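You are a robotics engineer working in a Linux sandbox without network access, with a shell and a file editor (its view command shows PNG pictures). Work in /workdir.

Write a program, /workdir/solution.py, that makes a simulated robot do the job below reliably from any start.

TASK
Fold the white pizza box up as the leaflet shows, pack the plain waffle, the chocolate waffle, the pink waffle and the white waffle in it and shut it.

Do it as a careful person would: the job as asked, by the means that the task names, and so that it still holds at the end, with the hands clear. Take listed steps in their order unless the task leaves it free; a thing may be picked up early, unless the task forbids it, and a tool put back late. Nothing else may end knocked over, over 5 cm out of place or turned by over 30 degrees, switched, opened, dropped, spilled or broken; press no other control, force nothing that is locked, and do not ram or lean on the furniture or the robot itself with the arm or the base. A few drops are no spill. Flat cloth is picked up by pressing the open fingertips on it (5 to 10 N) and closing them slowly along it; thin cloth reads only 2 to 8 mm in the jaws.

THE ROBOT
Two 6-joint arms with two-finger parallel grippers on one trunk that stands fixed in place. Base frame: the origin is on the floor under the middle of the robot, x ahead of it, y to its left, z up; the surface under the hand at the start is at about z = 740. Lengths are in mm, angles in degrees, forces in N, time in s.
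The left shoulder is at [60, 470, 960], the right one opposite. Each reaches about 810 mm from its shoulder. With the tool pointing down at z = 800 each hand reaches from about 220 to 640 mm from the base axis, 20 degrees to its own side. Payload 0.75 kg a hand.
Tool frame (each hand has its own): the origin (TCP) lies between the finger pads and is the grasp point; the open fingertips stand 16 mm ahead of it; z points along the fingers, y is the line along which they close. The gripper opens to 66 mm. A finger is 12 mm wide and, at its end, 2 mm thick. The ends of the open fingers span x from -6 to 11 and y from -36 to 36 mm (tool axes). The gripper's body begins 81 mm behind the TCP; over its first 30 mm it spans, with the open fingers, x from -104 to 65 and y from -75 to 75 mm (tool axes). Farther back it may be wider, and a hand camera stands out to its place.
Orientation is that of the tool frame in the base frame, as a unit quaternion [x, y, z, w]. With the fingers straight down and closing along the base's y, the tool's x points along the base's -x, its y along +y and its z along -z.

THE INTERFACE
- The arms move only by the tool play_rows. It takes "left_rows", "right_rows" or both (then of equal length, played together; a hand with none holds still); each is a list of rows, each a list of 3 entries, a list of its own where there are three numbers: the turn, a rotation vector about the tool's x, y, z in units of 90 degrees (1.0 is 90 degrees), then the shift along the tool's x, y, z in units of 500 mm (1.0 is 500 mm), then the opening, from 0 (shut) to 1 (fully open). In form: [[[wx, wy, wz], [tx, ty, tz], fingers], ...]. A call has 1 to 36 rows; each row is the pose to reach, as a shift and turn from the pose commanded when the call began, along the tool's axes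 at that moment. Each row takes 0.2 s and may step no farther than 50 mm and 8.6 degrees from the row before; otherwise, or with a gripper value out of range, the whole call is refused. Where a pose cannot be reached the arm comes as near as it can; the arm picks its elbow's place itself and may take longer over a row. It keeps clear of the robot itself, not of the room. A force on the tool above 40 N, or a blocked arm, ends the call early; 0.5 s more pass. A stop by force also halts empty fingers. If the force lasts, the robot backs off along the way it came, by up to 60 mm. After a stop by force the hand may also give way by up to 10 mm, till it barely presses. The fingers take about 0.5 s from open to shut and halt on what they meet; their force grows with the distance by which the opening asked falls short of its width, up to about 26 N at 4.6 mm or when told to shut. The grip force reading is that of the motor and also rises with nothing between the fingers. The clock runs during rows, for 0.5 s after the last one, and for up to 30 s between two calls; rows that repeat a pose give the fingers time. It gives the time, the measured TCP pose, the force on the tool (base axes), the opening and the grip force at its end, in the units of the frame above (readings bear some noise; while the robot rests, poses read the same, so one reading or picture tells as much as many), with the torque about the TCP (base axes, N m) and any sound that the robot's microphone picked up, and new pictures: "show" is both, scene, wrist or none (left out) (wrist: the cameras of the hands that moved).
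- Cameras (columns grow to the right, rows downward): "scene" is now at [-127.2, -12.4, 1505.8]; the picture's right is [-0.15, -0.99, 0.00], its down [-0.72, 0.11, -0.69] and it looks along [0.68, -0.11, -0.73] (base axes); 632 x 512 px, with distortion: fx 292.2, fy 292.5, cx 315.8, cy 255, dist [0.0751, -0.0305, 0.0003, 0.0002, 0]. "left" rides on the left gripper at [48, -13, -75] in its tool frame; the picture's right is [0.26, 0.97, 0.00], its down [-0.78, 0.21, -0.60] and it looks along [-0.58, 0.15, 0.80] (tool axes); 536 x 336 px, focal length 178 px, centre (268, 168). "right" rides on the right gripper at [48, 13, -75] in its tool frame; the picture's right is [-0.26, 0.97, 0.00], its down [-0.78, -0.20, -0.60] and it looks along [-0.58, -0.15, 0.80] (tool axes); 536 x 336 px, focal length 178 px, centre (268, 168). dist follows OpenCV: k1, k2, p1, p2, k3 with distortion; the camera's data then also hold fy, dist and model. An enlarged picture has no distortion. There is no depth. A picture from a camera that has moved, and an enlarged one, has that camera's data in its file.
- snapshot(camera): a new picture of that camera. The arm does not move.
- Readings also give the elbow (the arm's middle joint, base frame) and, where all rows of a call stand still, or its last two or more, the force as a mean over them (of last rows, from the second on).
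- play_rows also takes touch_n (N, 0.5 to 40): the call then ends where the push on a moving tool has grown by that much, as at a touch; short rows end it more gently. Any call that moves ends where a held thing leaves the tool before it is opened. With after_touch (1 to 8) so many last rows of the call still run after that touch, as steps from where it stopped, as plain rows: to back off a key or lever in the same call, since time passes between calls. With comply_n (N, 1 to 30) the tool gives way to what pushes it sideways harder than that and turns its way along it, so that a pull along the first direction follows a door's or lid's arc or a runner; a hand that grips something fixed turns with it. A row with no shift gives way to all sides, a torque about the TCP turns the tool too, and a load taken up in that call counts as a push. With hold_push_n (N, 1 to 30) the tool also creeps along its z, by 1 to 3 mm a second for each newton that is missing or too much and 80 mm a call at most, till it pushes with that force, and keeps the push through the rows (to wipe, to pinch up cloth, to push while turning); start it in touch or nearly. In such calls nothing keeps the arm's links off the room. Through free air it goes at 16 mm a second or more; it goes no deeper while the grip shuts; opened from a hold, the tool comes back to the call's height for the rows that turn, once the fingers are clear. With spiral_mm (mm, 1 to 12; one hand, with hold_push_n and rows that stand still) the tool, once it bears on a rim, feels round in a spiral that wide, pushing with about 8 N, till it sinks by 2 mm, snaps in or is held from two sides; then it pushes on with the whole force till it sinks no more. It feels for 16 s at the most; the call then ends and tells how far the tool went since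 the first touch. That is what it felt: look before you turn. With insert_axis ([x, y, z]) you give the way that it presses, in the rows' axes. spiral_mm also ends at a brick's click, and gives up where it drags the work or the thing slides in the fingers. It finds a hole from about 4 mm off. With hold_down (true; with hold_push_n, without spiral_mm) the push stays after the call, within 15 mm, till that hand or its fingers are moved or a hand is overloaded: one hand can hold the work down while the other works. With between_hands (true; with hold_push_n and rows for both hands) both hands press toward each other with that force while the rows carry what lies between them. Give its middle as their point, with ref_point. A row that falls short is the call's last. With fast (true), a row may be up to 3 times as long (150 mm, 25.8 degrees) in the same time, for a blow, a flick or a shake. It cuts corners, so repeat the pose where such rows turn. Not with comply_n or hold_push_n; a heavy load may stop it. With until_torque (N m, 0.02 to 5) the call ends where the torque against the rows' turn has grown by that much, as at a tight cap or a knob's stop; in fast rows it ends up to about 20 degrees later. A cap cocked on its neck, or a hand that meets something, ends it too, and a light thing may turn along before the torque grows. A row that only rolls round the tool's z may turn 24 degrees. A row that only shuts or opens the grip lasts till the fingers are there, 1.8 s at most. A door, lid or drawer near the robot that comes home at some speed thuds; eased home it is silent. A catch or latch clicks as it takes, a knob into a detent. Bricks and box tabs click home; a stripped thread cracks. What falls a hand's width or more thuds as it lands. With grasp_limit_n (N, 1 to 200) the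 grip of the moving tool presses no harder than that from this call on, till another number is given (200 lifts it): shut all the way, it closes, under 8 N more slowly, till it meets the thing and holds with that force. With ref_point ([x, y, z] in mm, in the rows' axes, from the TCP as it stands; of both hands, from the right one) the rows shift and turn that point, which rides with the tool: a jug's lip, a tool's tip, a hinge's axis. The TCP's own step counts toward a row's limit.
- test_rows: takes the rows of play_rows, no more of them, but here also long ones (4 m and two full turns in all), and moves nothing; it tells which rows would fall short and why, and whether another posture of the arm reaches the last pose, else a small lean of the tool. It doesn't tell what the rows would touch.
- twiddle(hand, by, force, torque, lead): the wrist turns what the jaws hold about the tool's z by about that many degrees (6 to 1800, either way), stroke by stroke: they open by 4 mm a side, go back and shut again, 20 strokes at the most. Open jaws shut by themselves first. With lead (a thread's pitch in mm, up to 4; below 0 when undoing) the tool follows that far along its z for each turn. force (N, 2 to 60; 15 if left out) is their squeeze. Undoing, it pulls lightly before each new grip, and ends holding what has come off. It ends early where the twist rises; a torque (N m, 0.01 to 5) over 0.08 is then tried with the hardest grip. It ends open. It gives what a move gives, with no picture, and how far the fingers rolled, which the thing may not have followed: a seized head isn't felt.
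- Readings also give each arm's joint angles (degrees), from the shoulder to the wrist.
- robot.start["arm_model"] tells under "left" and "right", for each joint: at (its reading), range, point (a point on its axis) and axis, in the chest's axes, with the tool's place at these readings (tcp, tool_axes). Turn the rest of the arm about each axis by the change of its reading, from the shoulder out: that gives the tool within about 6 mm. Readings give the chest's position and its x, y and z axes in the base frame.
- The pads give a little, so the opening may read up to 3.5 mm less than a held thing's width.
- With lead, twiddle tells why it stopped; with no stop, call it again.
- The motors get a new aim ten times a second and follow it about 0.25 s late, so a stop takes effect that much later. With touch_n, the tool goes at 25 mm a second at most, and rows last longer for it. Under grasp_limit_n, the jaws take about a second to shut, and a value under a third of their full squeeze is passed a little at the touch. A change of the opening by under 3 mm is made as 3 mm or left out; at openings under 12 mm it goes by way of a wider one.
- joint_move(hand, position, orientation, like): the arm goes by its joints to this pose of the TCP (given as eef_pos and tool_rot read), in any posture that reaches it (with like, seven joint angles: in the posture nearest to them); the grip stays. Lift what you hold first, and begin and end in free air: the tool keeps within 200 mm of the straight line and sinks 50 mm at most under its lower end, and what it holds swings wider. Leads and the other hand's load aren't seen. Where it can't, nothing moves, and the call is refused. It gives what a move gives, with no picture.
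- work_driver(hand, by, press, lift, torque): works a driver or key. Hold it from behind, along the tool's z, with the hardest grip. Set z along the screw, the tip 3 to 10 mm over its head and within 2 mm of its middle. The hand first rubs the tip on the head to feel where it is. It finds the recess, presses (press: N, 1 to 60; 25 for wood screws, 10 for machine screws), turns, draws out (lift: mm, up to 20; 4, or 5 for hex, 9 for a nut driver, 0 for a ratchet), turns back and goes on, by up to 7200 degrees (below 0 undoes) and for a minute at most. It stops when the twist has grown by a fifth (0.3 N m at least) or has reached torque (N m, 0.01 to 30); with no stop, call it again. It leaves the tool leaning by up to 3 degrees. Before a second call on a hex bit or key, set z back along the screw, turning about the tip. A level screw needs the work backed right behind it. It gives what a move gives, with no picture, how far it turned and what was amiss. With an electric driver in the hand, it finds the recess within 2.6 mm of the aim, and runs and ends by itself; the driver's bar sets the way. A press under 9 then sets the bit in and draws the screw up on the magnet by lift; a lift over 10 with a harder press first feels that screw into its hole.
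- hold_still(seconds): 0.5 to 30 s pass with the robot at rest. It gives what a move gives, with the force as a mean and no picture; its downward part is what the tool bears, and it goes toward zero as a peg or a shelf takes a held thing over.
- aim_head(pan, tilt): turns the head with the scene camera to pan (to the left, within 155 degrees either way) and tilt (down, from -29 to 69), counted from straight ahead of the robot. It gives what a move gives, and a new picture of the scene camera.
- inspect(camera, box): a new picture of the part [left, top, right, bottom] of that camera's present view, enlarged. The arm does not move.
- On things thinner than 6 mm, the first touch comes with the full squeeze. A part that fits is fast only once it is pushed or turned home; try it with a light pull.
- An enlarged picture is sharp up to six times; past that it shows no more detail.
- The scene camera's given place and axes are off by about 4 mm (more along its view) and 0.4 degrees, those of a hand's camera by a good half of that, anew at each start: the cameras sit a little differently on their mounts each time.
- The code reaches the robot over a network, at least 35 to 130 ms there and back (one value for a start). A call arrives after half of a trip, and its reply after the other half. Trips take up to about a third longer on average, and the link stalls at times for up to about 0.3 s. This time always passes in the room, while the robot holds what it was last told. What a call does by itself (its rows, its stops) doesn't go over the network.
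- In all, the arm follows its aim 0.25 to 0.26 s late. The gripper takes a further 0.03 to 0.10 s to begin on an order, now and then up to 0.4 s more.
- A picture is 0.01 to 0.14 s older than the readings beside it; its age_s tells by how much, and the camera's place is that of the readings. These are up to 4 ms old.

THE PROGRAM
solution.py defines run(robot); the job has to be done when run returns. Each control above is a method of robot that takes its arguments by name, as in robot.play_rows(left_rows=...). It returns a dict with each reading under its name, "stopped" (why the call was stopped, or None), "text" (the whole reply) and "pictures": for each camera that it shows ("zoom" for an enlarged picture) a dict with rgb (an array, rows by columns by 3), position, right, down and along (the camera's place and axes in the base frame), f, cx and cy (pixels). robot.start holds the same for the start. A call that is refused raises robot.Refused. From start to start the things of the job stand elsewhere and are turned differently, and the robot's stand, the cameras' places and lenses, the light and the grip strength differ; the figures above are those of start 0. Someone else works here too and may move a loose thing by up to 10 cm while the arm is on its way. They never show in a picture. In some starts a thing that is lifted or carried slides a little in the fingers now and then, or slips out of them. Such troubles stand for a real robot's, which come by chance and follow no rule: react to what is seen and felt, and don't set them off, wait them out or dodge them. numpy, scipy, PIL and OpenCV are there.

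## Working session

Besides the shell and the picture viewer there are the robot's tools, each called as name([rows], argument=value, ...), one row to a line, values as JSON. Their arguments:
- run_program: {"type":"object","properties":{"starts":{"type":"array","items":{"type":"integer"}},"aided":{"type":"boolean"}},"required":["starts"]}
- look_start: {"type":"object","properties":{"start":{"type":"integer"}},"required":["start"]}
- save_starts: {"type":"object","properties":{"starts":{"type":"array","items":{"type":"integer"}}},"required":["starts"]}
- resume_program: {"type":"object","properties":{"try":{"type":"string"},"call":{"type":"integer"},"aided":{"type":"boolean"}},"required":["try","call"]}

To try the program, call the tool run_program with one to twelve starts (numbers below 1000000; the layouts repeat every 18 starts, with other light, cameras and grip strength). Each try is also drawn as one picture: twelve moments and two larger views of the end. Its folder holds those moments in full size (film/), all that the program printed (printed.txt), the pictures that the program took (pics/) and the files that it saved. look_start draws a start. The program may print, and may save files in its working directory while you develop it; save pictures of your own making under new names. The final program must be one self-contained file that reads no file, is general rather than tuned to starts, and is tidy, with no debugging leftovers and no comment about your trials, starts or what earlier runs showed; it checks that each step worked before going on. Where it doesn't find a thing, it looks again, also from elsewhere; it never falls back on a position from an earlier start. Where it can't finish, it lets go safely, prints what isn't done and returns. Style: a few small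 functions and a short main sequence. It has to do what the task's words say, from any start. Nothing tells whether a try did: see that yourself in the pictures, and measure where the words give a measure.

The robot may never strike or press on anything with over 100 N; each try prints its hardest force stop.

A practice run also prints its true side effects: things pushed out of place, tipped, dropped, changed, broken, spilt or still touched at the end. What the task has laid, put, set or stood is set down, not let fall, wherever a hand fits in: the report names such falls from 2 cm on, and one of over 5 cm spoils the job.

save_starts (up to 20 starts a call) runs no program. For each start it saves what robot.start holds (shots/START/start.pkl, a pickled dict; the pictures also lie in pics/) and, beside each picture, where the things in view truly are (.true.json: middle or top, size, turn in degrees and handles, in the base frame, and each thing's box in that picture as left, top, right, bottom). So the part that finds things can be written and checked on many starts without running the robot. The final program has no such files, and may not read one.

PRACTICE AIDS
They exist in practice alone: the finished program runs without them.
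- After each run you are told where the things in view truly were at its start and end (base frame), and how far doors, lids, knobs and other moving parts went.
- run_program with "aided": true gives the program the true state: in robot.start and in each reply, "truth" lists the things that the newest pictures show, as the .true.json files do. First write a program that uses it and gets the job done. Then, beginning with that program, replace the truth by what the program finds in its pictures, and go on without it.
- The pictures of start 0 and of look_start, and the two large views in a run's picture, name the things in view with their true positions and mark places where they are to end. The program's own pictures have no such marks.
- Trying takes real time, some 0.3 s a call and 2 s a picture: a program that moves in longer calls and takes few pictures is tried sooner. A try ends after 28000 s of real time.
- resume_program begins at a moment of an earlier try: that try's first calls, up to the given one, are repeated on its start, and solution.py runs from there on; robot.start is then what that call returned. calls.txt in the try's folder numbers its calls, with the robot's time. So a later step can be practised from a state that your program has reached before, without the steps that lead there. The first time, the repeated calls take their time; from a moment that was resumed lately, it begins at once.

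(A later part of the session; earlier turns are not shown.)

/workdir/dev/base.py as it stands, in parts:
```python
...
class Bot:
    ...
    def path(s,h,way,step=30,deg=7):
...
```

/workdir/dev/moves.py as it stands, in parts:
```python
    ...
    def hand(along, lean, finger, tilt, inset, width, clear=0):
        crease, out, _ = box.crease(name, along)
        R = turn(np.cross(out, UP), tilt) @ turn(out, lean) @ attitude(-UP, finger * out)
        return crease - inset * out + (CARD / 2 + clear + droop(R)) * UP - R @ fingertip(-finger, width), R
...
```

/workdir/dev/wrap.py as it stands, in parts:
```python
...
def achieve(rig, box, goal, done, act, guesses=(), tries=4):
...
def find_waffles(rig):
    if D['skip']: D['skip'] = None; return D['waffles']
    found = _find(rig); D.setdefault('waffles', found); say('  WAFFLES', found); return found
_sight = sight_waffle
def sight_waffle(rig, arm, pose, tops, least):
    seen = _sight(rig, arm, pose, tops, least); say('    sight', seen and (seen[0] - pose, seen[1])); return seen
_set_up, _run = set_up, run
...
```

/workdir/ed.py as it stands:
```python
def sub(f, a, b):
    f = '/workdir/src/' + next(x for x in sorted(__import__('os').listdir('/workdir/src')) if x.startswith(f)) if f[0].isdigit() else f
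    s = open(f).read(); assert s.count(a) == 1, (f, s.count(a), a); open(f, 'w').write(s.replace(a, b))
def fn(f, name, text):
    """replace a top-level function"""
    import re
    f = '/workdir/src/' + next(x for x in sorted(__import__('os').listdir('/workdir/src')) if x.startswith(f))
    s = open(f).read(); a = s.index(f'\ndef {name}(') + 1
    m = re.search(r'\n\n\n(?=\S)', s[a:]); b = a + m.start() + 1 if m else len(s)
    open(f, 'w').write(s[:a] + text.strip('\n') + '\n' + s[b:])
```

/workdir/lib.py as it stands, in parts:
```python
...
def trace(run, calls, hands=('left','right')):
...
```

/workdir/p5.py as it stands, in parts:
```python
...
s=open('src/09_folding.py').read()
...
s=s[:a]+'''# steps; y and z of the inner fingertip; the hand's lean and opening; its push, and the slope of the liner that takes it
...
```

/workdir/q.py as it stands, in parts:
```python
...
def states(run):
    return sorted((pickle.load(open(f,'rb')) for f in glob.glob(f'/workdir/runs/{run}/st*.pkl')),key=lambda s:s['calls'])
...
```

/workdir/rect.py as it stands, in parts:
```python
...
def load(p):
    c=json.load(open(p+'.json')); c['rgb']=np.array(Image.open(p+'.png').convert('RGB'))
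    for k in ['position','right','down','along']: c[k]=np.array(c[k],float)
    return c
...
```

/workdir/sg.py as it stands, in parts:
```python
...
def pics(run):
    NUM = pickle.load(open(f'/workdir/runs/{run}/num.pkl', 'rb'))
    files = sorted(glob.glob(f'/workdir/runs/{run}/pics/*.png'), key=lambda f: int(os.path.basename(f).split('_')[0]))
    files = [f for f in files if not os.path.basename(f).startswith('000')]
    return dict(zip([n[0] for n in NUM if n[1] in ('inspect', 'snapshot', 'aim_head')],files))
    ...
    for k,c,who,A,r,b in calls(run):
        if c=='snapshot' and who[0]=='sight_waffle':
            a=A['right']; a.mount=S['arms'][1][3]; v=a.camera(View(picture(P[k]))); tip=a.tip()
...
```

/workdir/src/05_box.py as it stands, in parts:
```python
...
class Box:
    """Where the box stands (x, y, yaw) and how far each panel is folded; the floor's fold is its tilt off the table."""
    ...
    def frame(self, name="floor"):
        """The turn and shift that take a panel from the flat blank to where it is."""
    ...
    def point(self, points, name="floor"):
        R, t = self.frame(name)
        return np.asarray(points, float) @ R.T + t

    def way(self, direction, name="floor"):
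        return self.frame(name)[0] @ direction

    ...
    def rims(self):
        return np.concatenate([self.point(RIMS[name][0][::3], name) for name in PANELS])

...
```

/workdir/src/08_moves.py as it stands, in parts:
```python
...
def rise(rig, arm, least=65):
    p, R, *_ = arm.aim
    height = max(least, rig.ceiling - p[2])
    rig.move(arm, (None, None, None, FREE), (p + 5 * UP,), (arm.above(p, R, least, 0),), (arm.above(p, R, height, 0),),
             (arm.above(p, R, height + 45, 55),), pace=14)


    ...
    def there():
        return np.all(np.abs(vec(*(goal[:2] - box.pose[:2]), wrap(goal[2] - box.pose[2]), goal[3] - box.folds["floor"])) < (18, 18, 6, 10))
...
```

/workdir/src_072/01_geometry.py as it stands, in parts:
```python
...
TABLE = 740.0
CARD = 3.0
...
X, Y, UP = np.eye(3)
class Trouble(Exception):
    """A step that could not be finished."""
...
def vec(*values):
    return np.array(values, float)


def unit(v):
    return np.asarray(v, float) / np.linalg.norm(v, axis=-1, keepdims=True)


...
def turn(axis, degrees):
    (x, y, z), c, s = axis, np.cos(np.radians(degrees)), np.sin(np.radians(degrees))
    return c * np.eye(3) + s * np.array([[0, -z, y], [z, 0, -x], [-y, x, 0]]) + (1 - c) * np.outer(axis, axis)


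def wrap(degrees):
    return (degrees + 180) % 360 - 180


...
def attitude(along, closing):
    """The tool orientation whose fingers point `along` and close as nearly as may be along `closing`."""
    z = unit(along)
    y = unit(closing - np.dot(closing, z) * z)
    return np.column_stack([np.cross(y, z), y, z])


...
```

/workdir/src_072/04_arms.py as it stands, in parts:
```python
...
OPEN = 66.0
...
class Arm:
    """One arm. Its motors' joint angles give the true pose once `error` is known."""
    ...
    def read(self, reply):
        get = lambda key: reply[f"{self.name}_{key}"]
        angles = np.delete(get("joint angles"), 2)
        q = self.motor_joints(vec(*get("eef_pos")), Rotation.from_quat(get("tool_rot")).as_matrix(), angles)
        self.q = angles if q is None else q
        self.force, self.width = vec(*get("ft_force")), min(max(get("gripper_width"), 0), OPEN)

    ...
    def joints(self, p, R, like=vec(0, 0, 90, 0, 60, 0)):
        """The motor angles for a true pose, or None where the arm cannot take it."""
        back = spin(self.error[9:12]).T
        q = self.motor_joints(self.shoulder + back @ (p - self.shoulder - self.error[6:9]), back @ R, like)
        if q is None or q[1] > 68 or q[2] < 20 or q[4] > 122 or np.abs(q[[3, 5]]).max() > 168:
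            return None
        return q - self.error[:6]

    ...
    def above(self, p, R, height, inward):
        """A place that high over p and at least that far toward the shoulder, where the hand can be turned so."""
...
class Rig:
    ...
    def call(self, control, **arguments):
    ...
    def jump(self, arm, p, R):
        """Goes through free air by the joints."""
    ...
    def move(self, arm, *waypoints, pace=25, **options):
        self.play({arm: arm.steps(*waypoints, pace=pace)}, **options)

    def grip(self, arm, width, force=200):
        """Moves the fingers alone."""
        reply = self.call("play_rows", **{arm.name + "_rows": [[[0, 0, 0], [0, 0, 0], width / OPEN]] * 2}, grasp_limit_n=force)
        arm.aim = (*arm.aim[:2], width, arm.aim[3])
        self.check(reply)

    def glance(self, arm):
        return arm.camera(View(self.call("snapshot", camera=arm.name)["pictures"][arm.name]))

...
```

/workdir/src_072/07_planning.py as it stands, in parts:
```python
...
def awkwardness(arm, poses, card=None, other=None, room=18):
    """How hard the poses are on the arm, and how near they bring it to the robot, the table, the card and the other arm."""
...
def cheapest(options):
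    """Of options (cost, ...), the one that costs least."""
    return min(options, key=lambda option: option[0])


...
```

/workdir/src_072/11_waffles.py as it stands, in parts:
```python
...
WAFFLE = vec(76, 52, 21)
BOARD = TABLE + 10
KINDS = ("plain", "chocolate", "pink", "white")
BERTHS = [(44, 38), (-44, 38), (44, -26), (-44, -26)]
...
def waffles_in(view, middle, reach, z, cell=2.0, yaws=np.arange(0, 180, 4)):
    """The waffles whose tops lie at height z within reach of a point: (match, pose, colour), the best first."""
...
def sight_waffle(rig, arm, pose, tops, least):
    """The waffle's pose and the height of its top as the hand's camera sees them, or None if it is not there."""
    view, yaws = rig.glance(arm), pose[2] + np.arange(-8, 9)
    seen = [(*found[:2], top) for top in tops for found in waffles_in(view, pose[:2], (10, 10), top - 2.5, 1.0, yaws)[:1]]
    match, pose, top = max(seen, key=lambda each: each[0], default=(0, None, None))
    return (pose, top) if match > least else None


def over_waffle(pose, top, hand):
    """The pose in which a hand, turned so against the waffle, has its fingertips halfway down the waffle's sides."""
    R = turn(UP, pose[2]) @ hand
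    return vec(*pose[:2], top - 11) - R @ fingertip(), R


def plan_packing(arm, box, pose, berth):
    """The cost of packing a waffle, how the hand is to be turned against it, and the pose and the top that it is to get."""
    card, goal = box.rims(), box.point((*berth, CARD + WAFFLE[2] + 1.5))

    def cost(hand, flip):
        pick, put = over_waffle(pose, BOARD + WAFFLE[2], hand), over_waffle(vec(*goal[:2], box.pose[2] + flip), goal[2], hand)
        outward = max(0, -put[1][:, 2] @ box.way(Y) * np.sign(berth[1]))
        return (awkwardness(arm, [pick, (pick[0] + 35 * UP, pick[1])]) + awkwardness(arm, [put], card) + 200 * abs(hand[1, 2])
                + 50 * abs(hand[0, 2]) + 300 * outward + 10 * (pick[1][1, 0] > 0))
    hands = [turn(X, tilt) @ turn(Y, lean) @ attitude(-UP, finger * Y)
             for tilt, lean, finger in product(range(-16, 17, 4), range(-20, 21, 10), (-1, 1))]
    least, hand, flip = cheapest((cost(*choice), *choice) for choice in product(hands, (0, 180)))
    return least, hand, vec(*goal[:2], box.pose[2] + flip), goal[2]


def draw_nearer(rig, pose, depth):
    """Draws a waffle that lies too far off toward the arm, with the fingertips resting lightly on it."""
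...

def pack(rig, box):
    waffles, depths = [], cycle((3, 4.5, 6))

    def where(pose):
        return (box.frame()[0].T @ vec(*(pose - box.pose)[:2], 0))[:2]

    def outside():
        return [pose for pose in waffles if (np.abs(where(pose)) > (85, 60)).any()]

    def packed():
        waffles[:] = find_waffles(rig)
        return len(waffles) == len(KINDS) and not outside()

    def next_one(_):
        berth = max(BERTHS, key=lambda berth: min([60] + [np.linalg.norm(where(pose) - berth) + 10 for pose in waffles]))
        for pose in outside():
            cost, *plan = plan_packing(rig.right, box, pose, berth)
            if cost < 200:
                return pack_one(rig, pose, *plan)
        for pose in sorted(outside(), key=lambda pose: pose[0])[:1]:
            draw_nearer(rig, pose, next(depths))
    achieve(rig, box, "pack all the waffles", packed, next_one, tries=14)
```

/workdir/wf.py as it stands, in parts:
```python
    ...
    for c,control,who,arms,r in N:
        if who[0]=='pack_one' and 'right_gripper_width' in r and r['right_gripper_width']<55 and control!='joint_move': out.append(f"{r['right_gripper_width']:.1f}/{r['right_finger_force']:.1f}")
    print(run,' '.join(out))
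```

```bash
cd /workdir; cp -r src src_073; cat ed.py; cat > /tmp/e1.py <<'E'
import sys; sys.path.insert(0,'/workdir')
from ed import *
fn('11','sight_waffle','''def sight_waffle(rig, arm, pose, tops, reach, least):
    """The waffle's pose and the height of its top as the hand's camera sees them, or None if it is not there."""
    view, yaws = rig.glance(arm), pose[2] + np.arange(-8, 9)
    seen = [(*found[:2], top) for top in tops for found in waffles_in(view, pose[:2], (reach, reach), top - 2.5, 1.0, yaws)[:1]]
    match, pose, top = max(seen, key=lambda each: each[0], default=(0, None, None))
    return (pose, top) if match > least else None
''')
fn('11','plan_packing','''def plan_packing(arm, box, pose, berths):
    """The cost of packing a waffle, how the hand is to be turned against it, and the pose and the top that it is to get."""
    card, top = box.rims(), TABLE + CARD + WAFFLE[2] + 1.5
    hands = [turn(X, tilt) @ turn(Y, lean) @ attitude(-UP, finger * Y)
             for tilt, lean, finger in product(range(-16, 17, 4), range(-20, 21, 10), (-1, 1))]

    def with_leeway(p, R):
        return [(p, R), (p + 7 * unit(p - arm.shoulder), R)]

    def picking(hand):
        p, R = over_waffle(pose, BOARD + WAFFLE[2], hand)
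        return awkwardness(arm, [*with_leeway(p, R), (p + 35 * UP, R)]) + 200 * abs(hand[1, 2]) + 50 * abs(hand[0, 2]) + 10 * (R[1, 0] > 0)

    def putting(hand, k, flip):
        goal = vec(*box.point((*berths[k], 0))[:2], box.pose[2] + flip)
        p, R = over_waffle(goal, top, hand)
        outward = max(0, -R[:, 2] @ box.way(Y) * np.sign(berths[k][1]))
        return awkwardness(arm, with_leeway(p, R), card) + 300 * outward + 25 * k, goal
    return cheapest((first + second, hand, goal, top) for hand, first in zip(hands, map(picking, hands))
                    for second, goal in (putting(hand, *choice) for choice in product(range(len(berths)), (0, 180))))
''')
E
python3 /tmp/e1.py; cat > pk.py <<'E'
import sys,time; R_=sys.argv[1:]; sys.argv=['x']; __name__='m'; exec(open('sg.py').read())
for run in R_:
    S=states(run); A=Arm('right',start); A.error=S[0]['arms'][1][0]
    t=open(f'runs/{run}/trace.txt').read(); c=int(re.search(r'call (\d+) t=\d+ pack all',t)[1]); s=[s for s in S if s['calls']==c][0]
    box=Box(s['pose'],**s['folds']); box.pose=vec(385,-62,0); free=list(BERTHS)
    for w in s['waffles']:
        t0=time.process_time(); cost,hand,goal,top=plan_packing(A,box,w,free); 
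        b=min(free,key=lambda b:np.linalg.norm(box.point((*b,0))[:2]-goal[:2]))
        p,R=over_waffle(goal,top,hand)
        print(run[4:],w,round(min(cost,999)),b,goal[2],(R[:,2]*100).round(),A.joints(p,R), A.joints(*over_waffle(w,771,hand)),round(time.process_time()-t0,1))
        if cost<200: free.remove(b)
E
python3 pk.py 073_start104 072_start86 073_start91 073_start96 072_start82 073_start93 072_start73
```

```text
def sub(f, a, b):
    f = '/workdir/src/' + next(x for x in sorted(__import__('os').listdir('/workdir/src')) if x.startswith(f)) if f[0].isdigit() else f
    s = open(f).read(); assert s.count(a) == 1, (f, s.count(a), a); open(f, 'w').write(s.replace(a, b))
def fn(f, name, text):
    """replace a top-level function"""
    import re
    f = '/workdir/src/' + next(x for x in sorted(__import__('os').listdir('/workdir/src')) if x.startswith(f))
    s = open(f).read(); a = s.index(f'\ndef {name}(') + 1
    m = re.search(r'\n\n\n(?=\S)', s[a:]); b = a + m.start() + 1 if m else len(s)
    open(f, 'w').write(s[:a] + text.strip('\n') + '\n' + s[b:])
start104 [ 772. -260.   96.] 999 (44, 38) 0.0 [ 34. -26. -90.] [  60.1   62.1   46.6  -25.6   74.9 -112.3] None 0.8
start104 [ 688. -264.   88.] 125 (-44, 38) 180.0 [-34.  26. -90.] [48.  49.9 71.6 28.7 62.4 33.9] [13.1 61.7 45.7 18.9 51.8 96.3] 0.8
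start104 [ 604. -270.   96.] 26 (44, 38) 0.0 [ 34.   0. -94.] [ 56.7  50.4  68.5 -21.1  50.4  71.7] [ 13.3  55.5  56.4  21.5  65.3 -88.2] 0.6
start104 [ 518. -274.   92.] 0 (44, -26) 0.0 [   0.    0. -100.] [46.2 48.2 70.2  0.2 60.1 49.1] [ 23.7  41.3  82.6  -0.2  54.5 -65.2] 0.5
start86 [ 766. -266.   96.] 999 (44, 38) 0.0 [ 34. -26. -90.] [  59.9   63.7   43.6  -25.3   76.  -113.5] None 0.8
start86 [ 682. -270.   88.] 111 (44, 38) 180.0 [-17.  27. -95.] [43.8 57.7 54.  20.7 64.8 37.1] [ 16.4  63.7  40.9   5.5  56.2 107.5] 0.8
start86 [ 596. -274.   96.] 16 (-44, 38) 0.0 [   0.    0. -100.] [57.8 48.7 69.5  0.6 60.6 60.3] [ 20.6  58.   49.8   0.1  71.  -72.6] 0.7
start86 [ 512. -278.   92.] 0 (44, -26) 0.0 [   0.    0. -100.] [46.1 49.6 67.8  0.5 61.4 48.6] [ 23.6  41.6  82.6   0.2  54.7 -65.7] 0.5
start91 [ 424. -268.  100.] 11 (44, 38) 180.0 [ 17.  -0. -98.] [  52.8   52.7   62.7   -9.7   59.5 -124.5] [ 32.8  32.2 102.4 -12.4  50.5 -60.7] 0.9
start91 [ 508. -260.   92.] 0 (-44, 38) 0.0 [   0.    0. -100.] [56.8 47.  73.2 -0.4 60.3 55.2] [ 24.3  41.4  83.   -0.4  56.  -69.4] 0.7
start91 [ 592. -254.   96.] 16 (44, -26) 0.0 [   0.    0. -100.] [44.9 48.1 71.1 -0.4 61.4 43.3] [ 21.4  57.9  50.2  -0.4  72.4 -76.3] 0.5
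start91 [ 676. -246.   92.] 90 (-44, -26) 0.0 [ 17. -27. -95.] [ 60.1  44.1  81.7 -18.8  64.9  66.5] [ 17.5  63.8  40.4   6.   58.4 -80.1] 0.2
start96 [ 662. -326.   80.] 71 (44, 38) 180.0 [  0.  21. -98.] [  48.8   51.7   64.1    8.5   53.9 -138.9] [ 16.7  60.3  46.5  -7.4  61.2 -63.9] 0.8
start96 [ 578. -310.   76.] 0 (-44, 38) 0.0 [   0.    0. -100.] [58.7 48.1 70.1 -1.2 60.  55.7] [ 18.7  50.7  64.8  -1.6  63.2 -60.1] 0.7
start96 [ 496. -292.   80.] 0 (44, -26) 0.0 [   0.    0. -100.] [47.  49.  68.6 -1.3 60.7 44.1] [ 23.8  38.   89.8  -1.4  50.8 -59.2] 0.5
start96 [ 412. -276.   76.] 0 (-44, -26) 0.0 [   0.    0. -100.] [54.7 39.  88.3 -1.1 50.9 51.4] [ 30.5  28.3 108.6  -1.2  41.6 -48.8] 0.3
start82 [ 442. -284.  100.] 12 (44, 38) 180.0 [ 17.  -0. -98.] [  53.4   52.8   61.6   -7.    58.8 -124.9] [ 30.7  32.5 101.1  -9.6  49.6 -64.1] 0.9
start82 [ 526. -276.   92.] 0 (-44, 38) 0.0 [   0.    0. -100.] [57.5 47.1 72.1  2.3 59.6 54.9] [ 22.5  42.3  80.8   2.3  55.9 -72.1] 0.7
start82 [ 610. -268.   96.] 22 (44, -26) 0.0 [   0.    0. -100.] [45.6 47.9 70.8  2.3 60.3 43.1] [ 19.9  60.3  45.1   2.2  73.7 -78.5] 0.5
start82 [ 696. -260.   92.] 999 (-44, -26) 0.0 [ 34. -26. -90.] [  64.9   42.    87.4  -26.6   58.6 -103.9] [12.3 66.7 36.6 21.7 57.9 87.7] 0.2
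start93 [ 612. -278.   88.] 27 (44, 38) 0.0 [ 34.   0. -94.] [ 57.   51.9  65.6 -21.4  53.8  70.5] [ 13.3  56.3  55.5  20.8  65.1 -81. ] 0.8
start93 [ 528. -272.   84.] 0 (-44, 38) 0.0 [   0.    0. -100.] [58.3 49.1 68.7 -0.5 62.9 60.5] [ 24.2  44.3  77.1  -0.6  59.3 -57.5] 0.7
start93 [ 442. -266.   88.] 0 (44, -26) 0.0 [   0.    0. -100.] [46.6 49.8 67.4 -0.5 63.6 48.9] [ 29.5  32.8  99.9  -0.6  48.  -56.2] 0.5
start93 [ 358. -262.   84.] 0 (-44, -26) 0.0 [   0.    0. -100.] [54.2 39.9 87.3 -0.5 53.6 56.5] [ 36.4  24.  117.3  -0.6  39.4 -45.3] 0.3
start73 [ 420. -282.   96.] 17 (44, 38) 180.0 [ 17.  -0. -98.] [  53.7   55.3   57.5   -9.4   62.2 -124.6] [ 32.9  32.3 102.2 -11.9  51.1 -57.6] 0.9
start73 [ 506. -276.   92.] 0 (-44, 38) 0.0 [   0.    0. -100.] [57.6 49.2 68.9 -0.4 62.5 55.5] [ 24.2  41.4  83.1  -0.3  56.  -70. ] 0.7
start73 [ 590. -268.   96.] 16 (44, -26) 0.0 [   0.    0. -100.] [46.  50.2 66.9 -0.3 63.5 43.8] [ 21.5  58.2  49.6  -0.2  72.7 -76.7] 0.5
start73 [ 674. -262.   92.] 91 (-44, -26) 0.0 [ 17. -27. -95.] [ 60.8  46.   77.9 -18.5  66.9  66. ] [ 17.5  64.1  39.8   6.3  58.8 -80.6] 0.2
```

```bash
cd /workdir; python3 -c "
import pickle
s=pickle.load(open('shots/16/start.pkl','rb')); m=s['arm_model']['right']
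for j in (m['joints'] if 'joints' in m else m): print(j)
"; python3 - <<'E'
import pickle,glob,numpy as np
np.set_printoptions(precision=1,suppress=True)
for f in sorted(glob.glob('/workdir/runs/07[23]_*/st*.pkl'))[::23]:
    S=pickle.load(open(f,'rb')); print(f[14:30], S['arms'][1][0][:9])
E
```

```text
at
range
point
axis
slides
tcp
tool_axes
072_start69/st12 [-0.5  1.  -0.6  2.1  1.2  0.8  1.2 -5.   3.9]
072_start69/st62 [-0.5  1.  -0.6  2.1  1.2  0.8  1.2 -5.   3.9]
072_start71/st57 [-1.6  2.  -0.8  4.6 -0.3 -3.3 -1.9 -7.2  2.4]
072_start73/st46 [-0.4  0.3 -0.8  0.2 -0.3  1.8 -5.5 -1.8  0.6]
072_start76/st42 [-1.2  0.1 -0.5  3.2 -0.6  0.3 -4.7 -8.7 -1. ]
072_start79/st19 [ 0.2  0.4 -0.1  0.5 -0.5  5.8  0.8 -5.3 -0.3]
072_start79/st96 [ 0.2  0.4 -0.1  0.5 -0.5  5.8  0.8 -5.3 -0.3]
072_start80/st59 [-1.   0.4 -0.4  1.9  0.9  0.5 -0.5 -6.8 -0. ]
072_start81/st46 [ 0.4  0.8 -0.4 -1.6  0.4 -4.7 -1.  -0.9  0.3]
072_start82/st36 [ 0.6  0.4 -0.9 -1.9  1.5  2.9  5.8  0.7 -3.5]
072_start83/st22 [ 0.3  0.4 -0.8 -1.5 -0.4 -0.1 -5.8 -2.6 -0. ]
072_start83/st96 [ 0.3  0.4 -0.8 -1.5 -0.4 -0.1 -5.8 -2.6 -0. ]
072_start84/st61 [ -0.3   0.6  -0.5   3.1   3.1   0.2  15.2 -11.   -2.1]
072_start85/st46 [ 0.2  0.   0.  -0.6 -0.5 -3.  -4.7 -1.4  0.7]
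072_start86/st36 [-0.2  0.7 -0.2 -0.1  1.3 -2.9 -0.3 -1.5 -1.5]
072_start86/st73 [-0.2  0.7 -0.2 -0.1  1.3 -2.9 -0.3 -1.5 -1.5]
073_start104/st5 [ 0.1  1.7 -0.6 -0.4  1.1 -2.8  5.7 -0.2  2.9]
073_start87/st28 [-0.4 -0.2  0.4  2.1  1.1  0.9 10.2 -7.   0.3]
073_start88/st12 [ 0.5  0.6  0.1 -1.7 -0.7 -3.4 -3.3  5.1 -3. ]
073_start88/st68 [ 0.5  0.6  0.1 -1.7 -0.7 -3.4 -3.3  5.1 -3. ]
073_start89/st46 [-1.9  1.7 -1.1  4.5 -0.1 -3.9 -2.2 -8.4  2.5]
073_start90/st40 [ 0.3  1.3 -0.1 -1.6 -0.   1.   6.1 -0.2 -1.2]
073_start91/st19 [ 0.1  0.3 -0.6  0.2 -0.3  1.8 -0.9  9.5  0.1]
073_start91/st72 [ 0.1  0.3 -0.6  0.2 -0.3  1.8 -0.9  9.5  0.1]
073_start92/st59 [ 0.7  0.2 -0.6 -2.1  1.8  3.3  8.4  3.5 -2. ]
073_start93/st52 [-0.2  1.1 -0.9  0.6 -0.6 -2.6  0.9 -6.8  1.8]
073_start94/st37 [-0.8  0.5 -0.3  3.5 -0.8  0.8  5.9 -3.5 -1.4]
073_start95/st22 [ 0.8 -0.3  0.1 -2.7  1.3  0.2  8.7 -0.8 -1.4]
073_start95/st65 [ 0.8 -0.3  0.1 -2.7  1.3  0.2  8.7 -0.8 -1.4]
073_start96/st56 [-0.9  1.  -1.2  2.2  2.3  1.6  0.9 -3.4 -3.3]
073_start97/st39 [ 0.1  0.7  0.1  0.9 -0.5  6.   3.3 -3.8 -2.8]
```

```bash
cd /workdir; python3 -c "
import pickle
s=pickle.load(open('shots/16/start.pkl','rb')); m=s['arm_model']['right']
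print(m['range'])
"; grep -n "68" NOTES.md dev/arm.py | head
```

```text
[[-175.0, 175.0], [-104.0, 70.0], [0.0, 0.0], [2.0, 178.0], [-175.0, 175.0], [-105.0, 126.0], [-175.0, 175.0]]
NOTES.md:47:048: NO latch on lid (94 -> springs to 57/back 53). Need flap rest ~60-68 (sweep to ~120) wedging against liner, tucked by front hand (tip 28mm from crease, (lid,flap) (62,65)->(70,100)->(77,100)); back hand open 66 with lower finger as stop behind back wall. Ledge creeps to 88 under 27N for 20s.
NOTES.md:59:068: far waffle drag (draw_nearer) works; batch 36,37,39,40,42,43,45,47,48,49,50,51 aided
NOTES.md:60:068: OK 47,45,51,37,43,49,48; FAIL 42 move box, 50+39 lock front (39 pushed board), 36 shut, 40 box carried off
NOTES.md:62:070: aided batch 68,52,53,56,59,62,64,55,57,58,60,54
NOTES.md:63:070: OK 52,56,59,64,57,60,54; FAIL 68 fold left wing, 53+55 box hung on finger, 62 lid open but believed shut, 58 front popped open
dev/arm.py:83:        if q is None or q[1] > 68 or q[2] < 20 or q[4] > 122 or np.abs(q[[3, 5]]).max() > 168:
```

```bash
cd /workdir; cat > /tmp/e2.py <<'E'
import sys; sys.path.insert(0,'/workdir')
from ed import *
sub('04','''        if q is None or q[1] > 68 or q[2] < 20''','''        if q is None or q[1] - self.error[1] > 69 or q[2] < 20''')
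sub('11','''    def with_leeway(p, R):
        return [(p, R), (p + 7 * unit(p - arm.shoulder), R)]

''','')
sub('11','''awkwardness(arm, [*with_leeway(p, R), (p + 35 * UP, R)])''','''awkwardness(arm, [(p - 6 * UP, R), (p + 35 * UP, R)])''')
sub('11','''awkwardness(arm, with_leeway(p, R), card)''','''awkwardness(arm, [(p, R), (p + 7 * unit(p - arm.shoulder), R)], card)''')
fn('11','pack_one','''def take_waffle(rig, arm, pose, hand):
    """Shuts the fingers on a waffle, too lightly to dent it; gives the hand's pose."""
    p, R = over_waffle(pose, BOARD + WAFFLE[2], hand)
    rig.jump(arm, arm.above(p, R, 90, 0), R)
    rig.move(arm, (None, None, OPEN), (p + 35 * UP,), (), (), pace=10)
    seen = sight_waffle(rig, arm, pose, BOARD + WAFFLE[2] + np.arange(-16, 9, 2), 22, 0.7)
    if seen is None:
        raise Trouble("the waffle is not where it was seen")
    p, R = over_waffle(*seen, hand)
    rig.move(arm, (p + 22 * UP, R), (p + 3 * UP,), pace=6)
    rig.move(arm, (p,), (), pace=2)
    rig.grip(arm, 0, 3)
    rig.call("hold_still", seconds=1)
    if not 36 < arm.width < 58:
        raise Trouble("the waffle is not between the fingers")
    return p, R


def set_down(rig, arm, p, R):
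    rig.move(arm, (vec(*p[:2], arm.aim[0][2]), R), (p + 4 * UP,), pace=8)
    rig.move(arm, (p,), (), pace=2)
    rig.grip(arm, 58)
    rig.move(arm, (p + 15 * UP,), pace=5)
    rise(rig, arm)


def pack_one(rig, pose, hand, goal, top):
    """Carries a waffle to a berth in the box, or back to its place if the berth proves out of reach."""
    arm = rig.right
    p, R = take_waffle(rig, arm, pose, hand)
    put, level = over_waffle(goal, top, hand)
    lifted = arm.above(p, R, put[2] + 62 - p[2], 0)
    rig.move(arm, (p + 6 * UP,), (lifted,), (put + 62 * UP, level), (), pace=15)
    seen = sight_waffle(rig, arm, goal, [top + 62], 10, 0.45)
    if seen is not None:
        put[:2] -= (seen[0] - goal)[:2]
    if arm.joints(put, level) is None:
        rig.move(arm, (lifted, R), (p + 35 * UP,), pace=15)
        put, level = p, R
    set_down(rig, arm, put, level)
''')
fn('11','pack','''def pack(rig, box):
    waffles, depths = [], chain((3, 5.5, 8, 10.5), repeat(13))

    def where(pose):
        return (box.frame()[0].T @ vec(*(pose - box.pose)[:2], 0))[:2]

    def outside():
        return [pose for pose in waffles if (np.abs(where(pose)) > (85, 60)).any()]

    def packed():
        waffles[:] = find_waffles(rig)
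        return len(waffles) == len(KINDS) and not outside()

    def next_one(_):
        free = [berth for berth in BERTHS if all(np.linalg.norm(where(pose) - berth) > 35 for pose in waffles)]
        for pose in outside() if free else ():
            cost, *plan = plan_packing(rig.right, box, pose, free)
            if cost < 200:
                return pack_one(rig, pose, *plan)
        for pose in sorted(outside(), key=lambda pose: pose[0])[:1]:
            draw_nearer(rig, pose, next(depths))
    achieve(rig, box, "pack all the waffles", packed, next_one, tries=14)
''')
sub('/workdir/dev/wrap.py','''def sight_waffle(rig, arm, pose, tops, least):
    seen = _sight(rig, arm, pose, tops, least)''','''def sight_waffle(rig, arm, pose, *rest):
    seen = _sight(rig, arm, pose, *rest)''')
E
python3 /tmp/e2.py; head -22 src/01_*.py; grep -n "cycle" src/*.py;  python3 pk.py 073_start104 072_start86 073_start91 072_start82 | cut -c1-150
```

```text
"""Folds the pizza box as its leaflet shows, packs the four waffles and shuts the lid.

Lengths are in mm, angles in degrees, forces in N. The box frame has its origin on the table under the
middle of the box's floor, x across the box and y from the front wall toward the lid.
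"""
import copy
from collections import namedtuple
from contextlib import suppress
from itertools import cycle, product

import cv2
import numpy as np
from scipy.ndimage import gaussian_filter, map_coordinates
from scipy.optimize import least_squares
from scipy.spatial.transform import Rotation

TABLE = 740.0
CARD = 3.0
PLATFORM = np.array([180.0, 833.0])    # the front and the top of the robot's own body
X, Y, UP = np.eye(3)


src/01_geometry.py:9:from itertools import cycle, product
start104 [ 772. -260.   96.] 999 (44, 38) 0.0 [ 34. -26. -90.] [  60.1   62.1   46.6  -25.6   74.9 -112.3] None 0.8
start104 [ 688. -264.   88.] 104 (44, 38) 180.0 [-17.  27. -95.] [43.9 56.  57.  20.7 63.2 36.8] [ 16.6  63.5  40.3   5.   56.4 108.1] 0.8
start104 [ 604. -270.   96.] 14 (-44, 38) 0.0 [   0.    0. -100.] [58.  47.6 71.5  0.3 59.5 60.9] [ 20.6  58.2  48.6  -0.2  71.6 -72.4] 0.7
start104 [ 518. -274.   92.] 0 (44, -26) 0.0 [   0.    0. -100.] [46.2 48.2 70.2  0.2 60.1 49.1] [ 23.7  41.3  82.6  -0.2  54.5 -65.2] 0.5
start86 [ 766. -266.   96.] 999 (44, 38) 0.0 [ 34. -26. -90.] [  59.9   63.7   43.6  -25.3   76.  -113.5] None 0.8
start86 [ 682. -270.   88.] 107 (44, 38) 180.0 [-17.  27. -95.] [43.8 57.7 54.  20.7 64.8 37.1] [ 16.4  63.7  40.9   5.5  56.2 107.5] 0.8
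start86 [ 596. -274.   96.] 13 (-44, 38) 0.0 [   0.    0. -100.] [57.8 48.7 69.5  0.6 60.6 60.3] [ 20.6  58.   49.8   0.1  71.  -72.6] 0.7
start86 [ 512. -278.   92.] 0 (44, -26) 0.0 [   0.    0. -100.] [46.1 49.6 67.8  0.5 61.4 48.6] [ 23.6  41.6  82.6   0.2  54.7 -65.7] 0.5
start91 [ 424. -268.  100.] 11 (44, 38) 180.0 [ 17.  -0. -98.] [  52.8   52.7   62.7   -9.7   59.5 -124.5] [ 32.8  32.2 102.4 -12.4  50.5 -60.7] 0.8
start91 [ 508. -260.   92.] 0 (-44, 38) 0.0 [   0.    0. -100.] [56.8 47.  73.2 -0.4 60.3 55.2] [ 24.3  41.4  83.   -0.4  56.  -69.4] 0.7
start91 [ 592. -254.   96.] 13 (44, -26) 0.0 [   0.    0. -100.] [44.9 48.1 71.1 -0.4 61.4 43.3] [ 21.4  57.9  50.2  -0.4  72.4 -76.3] 0.4
start91 [ 676. -246.   92.] 85 (-44, -26) 0.0 [ 34. -20. -92.] [ 63.   39.9  91.6 -29.6  54.1  77.8] [ 13.7  67.4  34.2  18.8  64.3 -88.3] 0.2
start82 [ 442. -284.  100.] 12 (44, 38) 180.0 [ 17.  -0. -98.] [  53.4   52.8   61.6   -7.    58.8 -124.9] [ 30.7  32.5 101.1  -9.6  49.6 -64.1] 0.8
start82 [ 526. -276.   92.] 0 (-44, 38) 0.0 [   0.    0. -100.] [57.5 47.1 72.1  2.3 59.6 54.9] [ 22.5  42.3  80.8   2.3  55.9 -72.1] 0.7
start82 [ 610. -268.   96.] 18 (44, -26) 0.0 [   0.    0. -100.] [45.6 47.9 70.8  2.3 60.3 43.1] [ 19.9  60.3  45.1   2.2  73.7 -78.5] 0.5
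start82 [ 696. -260.   92.] 96 (-44, -26) 0.0 [ 34. -26. -90.] [ 64.4  42.2  86.6 -26.6  58.9  75.4] [ 12.7  66.7  36.2  21.5  58.1 -91.7] 0.2
```

```bash
cd /workdir; cat > /tmp/e3.py <<'E'
import sys; sys.path.insert(0,'/workdir')
from ed import *
sub('01','from itertools import cycle, product','from itertools import chain, product, repeat')
sub('11','''        return awkwardness(arm, [(p - 6 * UP, R), (p + 35 * UP, R)]) + 200 * abs(hand[1, 2]) + 50 * abs(hand[0, 2]) + 10 * (R[1, 0] > 0)''',
'''        return (awkwardness(arm, [(p - 6 * UP, R), (p + 35 * UP, R)], card)
                + 200 * abs(hand[1, 2]) + 50 * abs(hand[0, 2]) + 10 * (R[1, 0] > 0))''')
fn('11','pack','''def pack(rig, box):
    waffles, depths = [], chain((3, 5.5, 8, 10.5), repeat(13))

    def where(pose):
        return (box.frame()[0].T @ vec(*(pose - box.pose)[:2], 0))[:2]

    def outside(pose):
        return (np.abs(where(pose)) > (85, 60)).any()

    def lies_in(pose, berth):
        return np.linalg.norm(where(pose) - berth) < 18

    def packed():
        waffles[:] = find_waffles(rig)
        return len(waffles) == len(KINDS) and not any(map(outside, waffles))

    def next_one(_):
        free = [berth for berth in BERTHS if not any(lies_in(pose, berth) for pose in waffles)]
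        loose = [pose for pose in waffles if not any(lies_in(pose, berth) for berth in BERTHS)]
        for pose in sorted(loose, key=outside):
            cost, *plan = plan_packing(rig.right, box, pose, free)
            if cost < 200:
                return pack_one(rig, pose, *plan)
        for pose in sorted(filter(outside, waffles), key=lambda pose: pose[0])[:1]:
            draw_nearer(rig, pose, next(depths))
    achieve(rig, box, "pack all the waffles", packed, next_one, tries=14)
''')
E
python3 /tmp/e3.py; python3 pk.py 073_start104 073_start90 073_start91 073_start95 073_start97 073_start88 | cut -c1-150; cat build.sh; ./build.sh; python3 -m pyflakes solution.py 2>/dev/null | head
```

```text
start104 [ 772. -260.   96.] 999 (44, 38) 0.0 [ 34. -26. -90.] [  60.1   62.1   46.6  -25.6   74.9 -112.3] None 0.9
start104 [ 688. -264.   88.] 104 (44, 38) 180.0 [-17.  27. -95.] [43.9 56.  57.  20.7 63.2 36.8] [ 16.6  63.5  40.3   5.   56.4 108.1] 0.9
start104 [ 604. -270.   96.] 14 (-44, 38) 0.0 [   0.    0. -100.] [58.  47.6 71.5  0.3 59.5 60.9] [ 20.6  58.2  48.6  -0.2  71.6 -72.4] 0.9
start104 [ 518. -274.   92.] 0 (44, -26) 0.0 [   0.    0. -100.] [46.2 48.2 70.2  0.2 60.1 49.1] [ 23.7  41.3  82.6  -0.2  54.5 -65.2] 0.7
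start90 [ 280. -260.   92.] 13 (44, 38) 180.0 [ 17.  -0. -98.] [  53.8   53.5   60.6   -8.1   60.3 -122.5] [ 49.3  20.1 125.8  -9.1  42.  -34.8] 1.1
start90 [ 364. -264.   84.] 0 (-44, 38) 0.0 [   0.    0. -100.] [57.8 47.9 71.2  1.3 61.  57.3] [ 34.7  23.6 117.5   0.5  38.8 -49.1] 0.9
start90 [ 450. -268.   88.] 0 (44, -26) 0.0 [   0.    0. -100.] [46.  48.5 69.9  1.1 61.7 45.6] [ 27.8  32.7  99.6   0.5  47.5 -60.1] 0.6
start90 [ 534. -274.   84.] 0 (-44, -26) 0.0 [   0.    0. -100.] [53.7 39.  89.   1.2 52.1 53.3] [ 22.7  43.9  77.2   0.6  58.6 -61.4] 0.4
start91 [ 424. -268.  100.] 11 (44, 38) 180.0 [ 17.  -0. -98.] [  52.8   52.7   62.7   -9.7   59.5 -124.5] [ 32.8  32.2 102.4 -12.4  50.5 -60.7] 1.1
start91 [ 508. -260.   92.] 0 (-44, 38) 0.0 [   0.    0. -100.] [56.8 47.  73.2 -0.4 60.3 55.2] [ 24.3  41.4  83.   -0.4  56.  -69.4] 0.9
start91 [ 592. -254.   96.] 13 (44, -26) 0.0 [   0.    0. -100.] [44.9 48.1 71.1 -0.4 61.4 43.3] [ 21.4  57.9  50.2  -0.4  72.4 -76.3] 0.6
start91 [ 676. -246.   92.] 85 (-44, -26) 0.0 [ 34. -20. -92.] [ 63.   39.9  91.6 -29.6  54.1  77.8] [ 13.7  67.4  34.2  18.8  64.3 -88.3] 0.3
start95 [ 576. -324.  100.] 13 (44, 38) 180.0 [ 17.  -0. -98.] [  53.6   53.7   60.8   -6.9   58.8 -121.5] [ 19.6  49.6  67.6  -8.4  63.8 -74.9] 1.0
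start95 [ 492. -334.   92.] 0 (-44, 38) 0.0 [   0.    0. -100.] [57.6 48.1 71.2  2.4 59.5 58.3] [ 17.5  34.6  96.5   2.4  47.6 -73.8] 0.9
start95 [ 408. -346.  100.] 0 (44, -26) 0.0 [   0.    0. -100.] [45.8 48.6 70.1  2.4 60.1 46.4] [ 19.8  23.7 117.8   2.4  37.2 -79.4] 0.6
start95 [ 324. -356.   96.] 0 (-44, -26) 0.0 [   0.    0. -100.] [53.6 39.2 89.1  2.4 50.6 54.3] [ 23.9  14.2 135.9   2.3  28.6 -71.2] 0.4
start97 [ 320. -264.   76.] 16 (44, 38) 180.0 [ 17.  -0. -98.] [  53.9   54.7   58.3   -9.7   62.  -128.1] [ 42.8  24.5 117.3  -8.1  47.6 -33.6] 1.0
start97 [ 400. -292.   68.] 0 (-44, 38) 0.0 [   0.    0. -100.] [57.9 48.9 69.2 -0.4 62.5 51.9] [ 28.5  26.4 112.3  -1.1  41.9 -45.2] 0.9
start97 [ 480. -318.   72.] 0 (44, -26) 0.0 [   0.    0. -100.] [46.2 49.6 67.8 -0.7 63.2 40.2] [ 20.6  34.7  96.2  -1.2  49.8 -57. ] 0.6
start97 [ 560. -346.   68.] 0 (-44, -26) 0.0 [   0.    0. -100.] [53.9 39.8 87.4 -0.5 53.4 47.8] [ 14.5  45.4  74.9  -1.3  60.3 -59.1] 0.4
start88 [ 346. -302.   88.] 14 (44, 38) 180.0 [ 17.  -0. -98.] [  52.4   53.8   59.8   -7.    61.3 -119.7] [ 34.3  23.1 119.6  -9.5  44.6 -41.1] 1.1
start88 [ 432. -310.   80.] 0 (-44, 38) 0.0 [   0.    0. -100.] [56.4 47.9 70.7  2.2 62.  60.1] [ 22.2  29.2 106.7   1.8  44.9 -53.9] 0.9
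start88 [ 514. -318.   88.] 0 (44, -26) 0.0 [   0.    0. -100.] [44.6 49.1 68.6  2.1 63.1 48.4] [ 17.6  39.8  86.    1.7  55.  -66.5] 0.6
start88 [ 600. -326.   84.] 8 (-44, -26) 0.0 [   0.    0. -100.] [52.2 39.1 88.4  2.2 53.2 55.9] [ 14.1  55.3  55.2   1.7  70.3 -66. ] 0.4
#!/bin/bash
# ./build.sh final | ./build.sh [goal text to stop at [extra dev file]] ; resume_program at any STAGE call finds its saved state by itself
cd /workdir
if [ "$1" = final ]; then cat src/*.py > solution.py; else
(cat src/*.py; echo; echo "STOP_AT = '$1'"; cat dev/wrap.py; [ -n "$2" ] && cat dev/$2.py) > solution.py; fi
python3 -m py_compile solution.py; date
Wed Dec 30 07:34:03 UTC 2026
```

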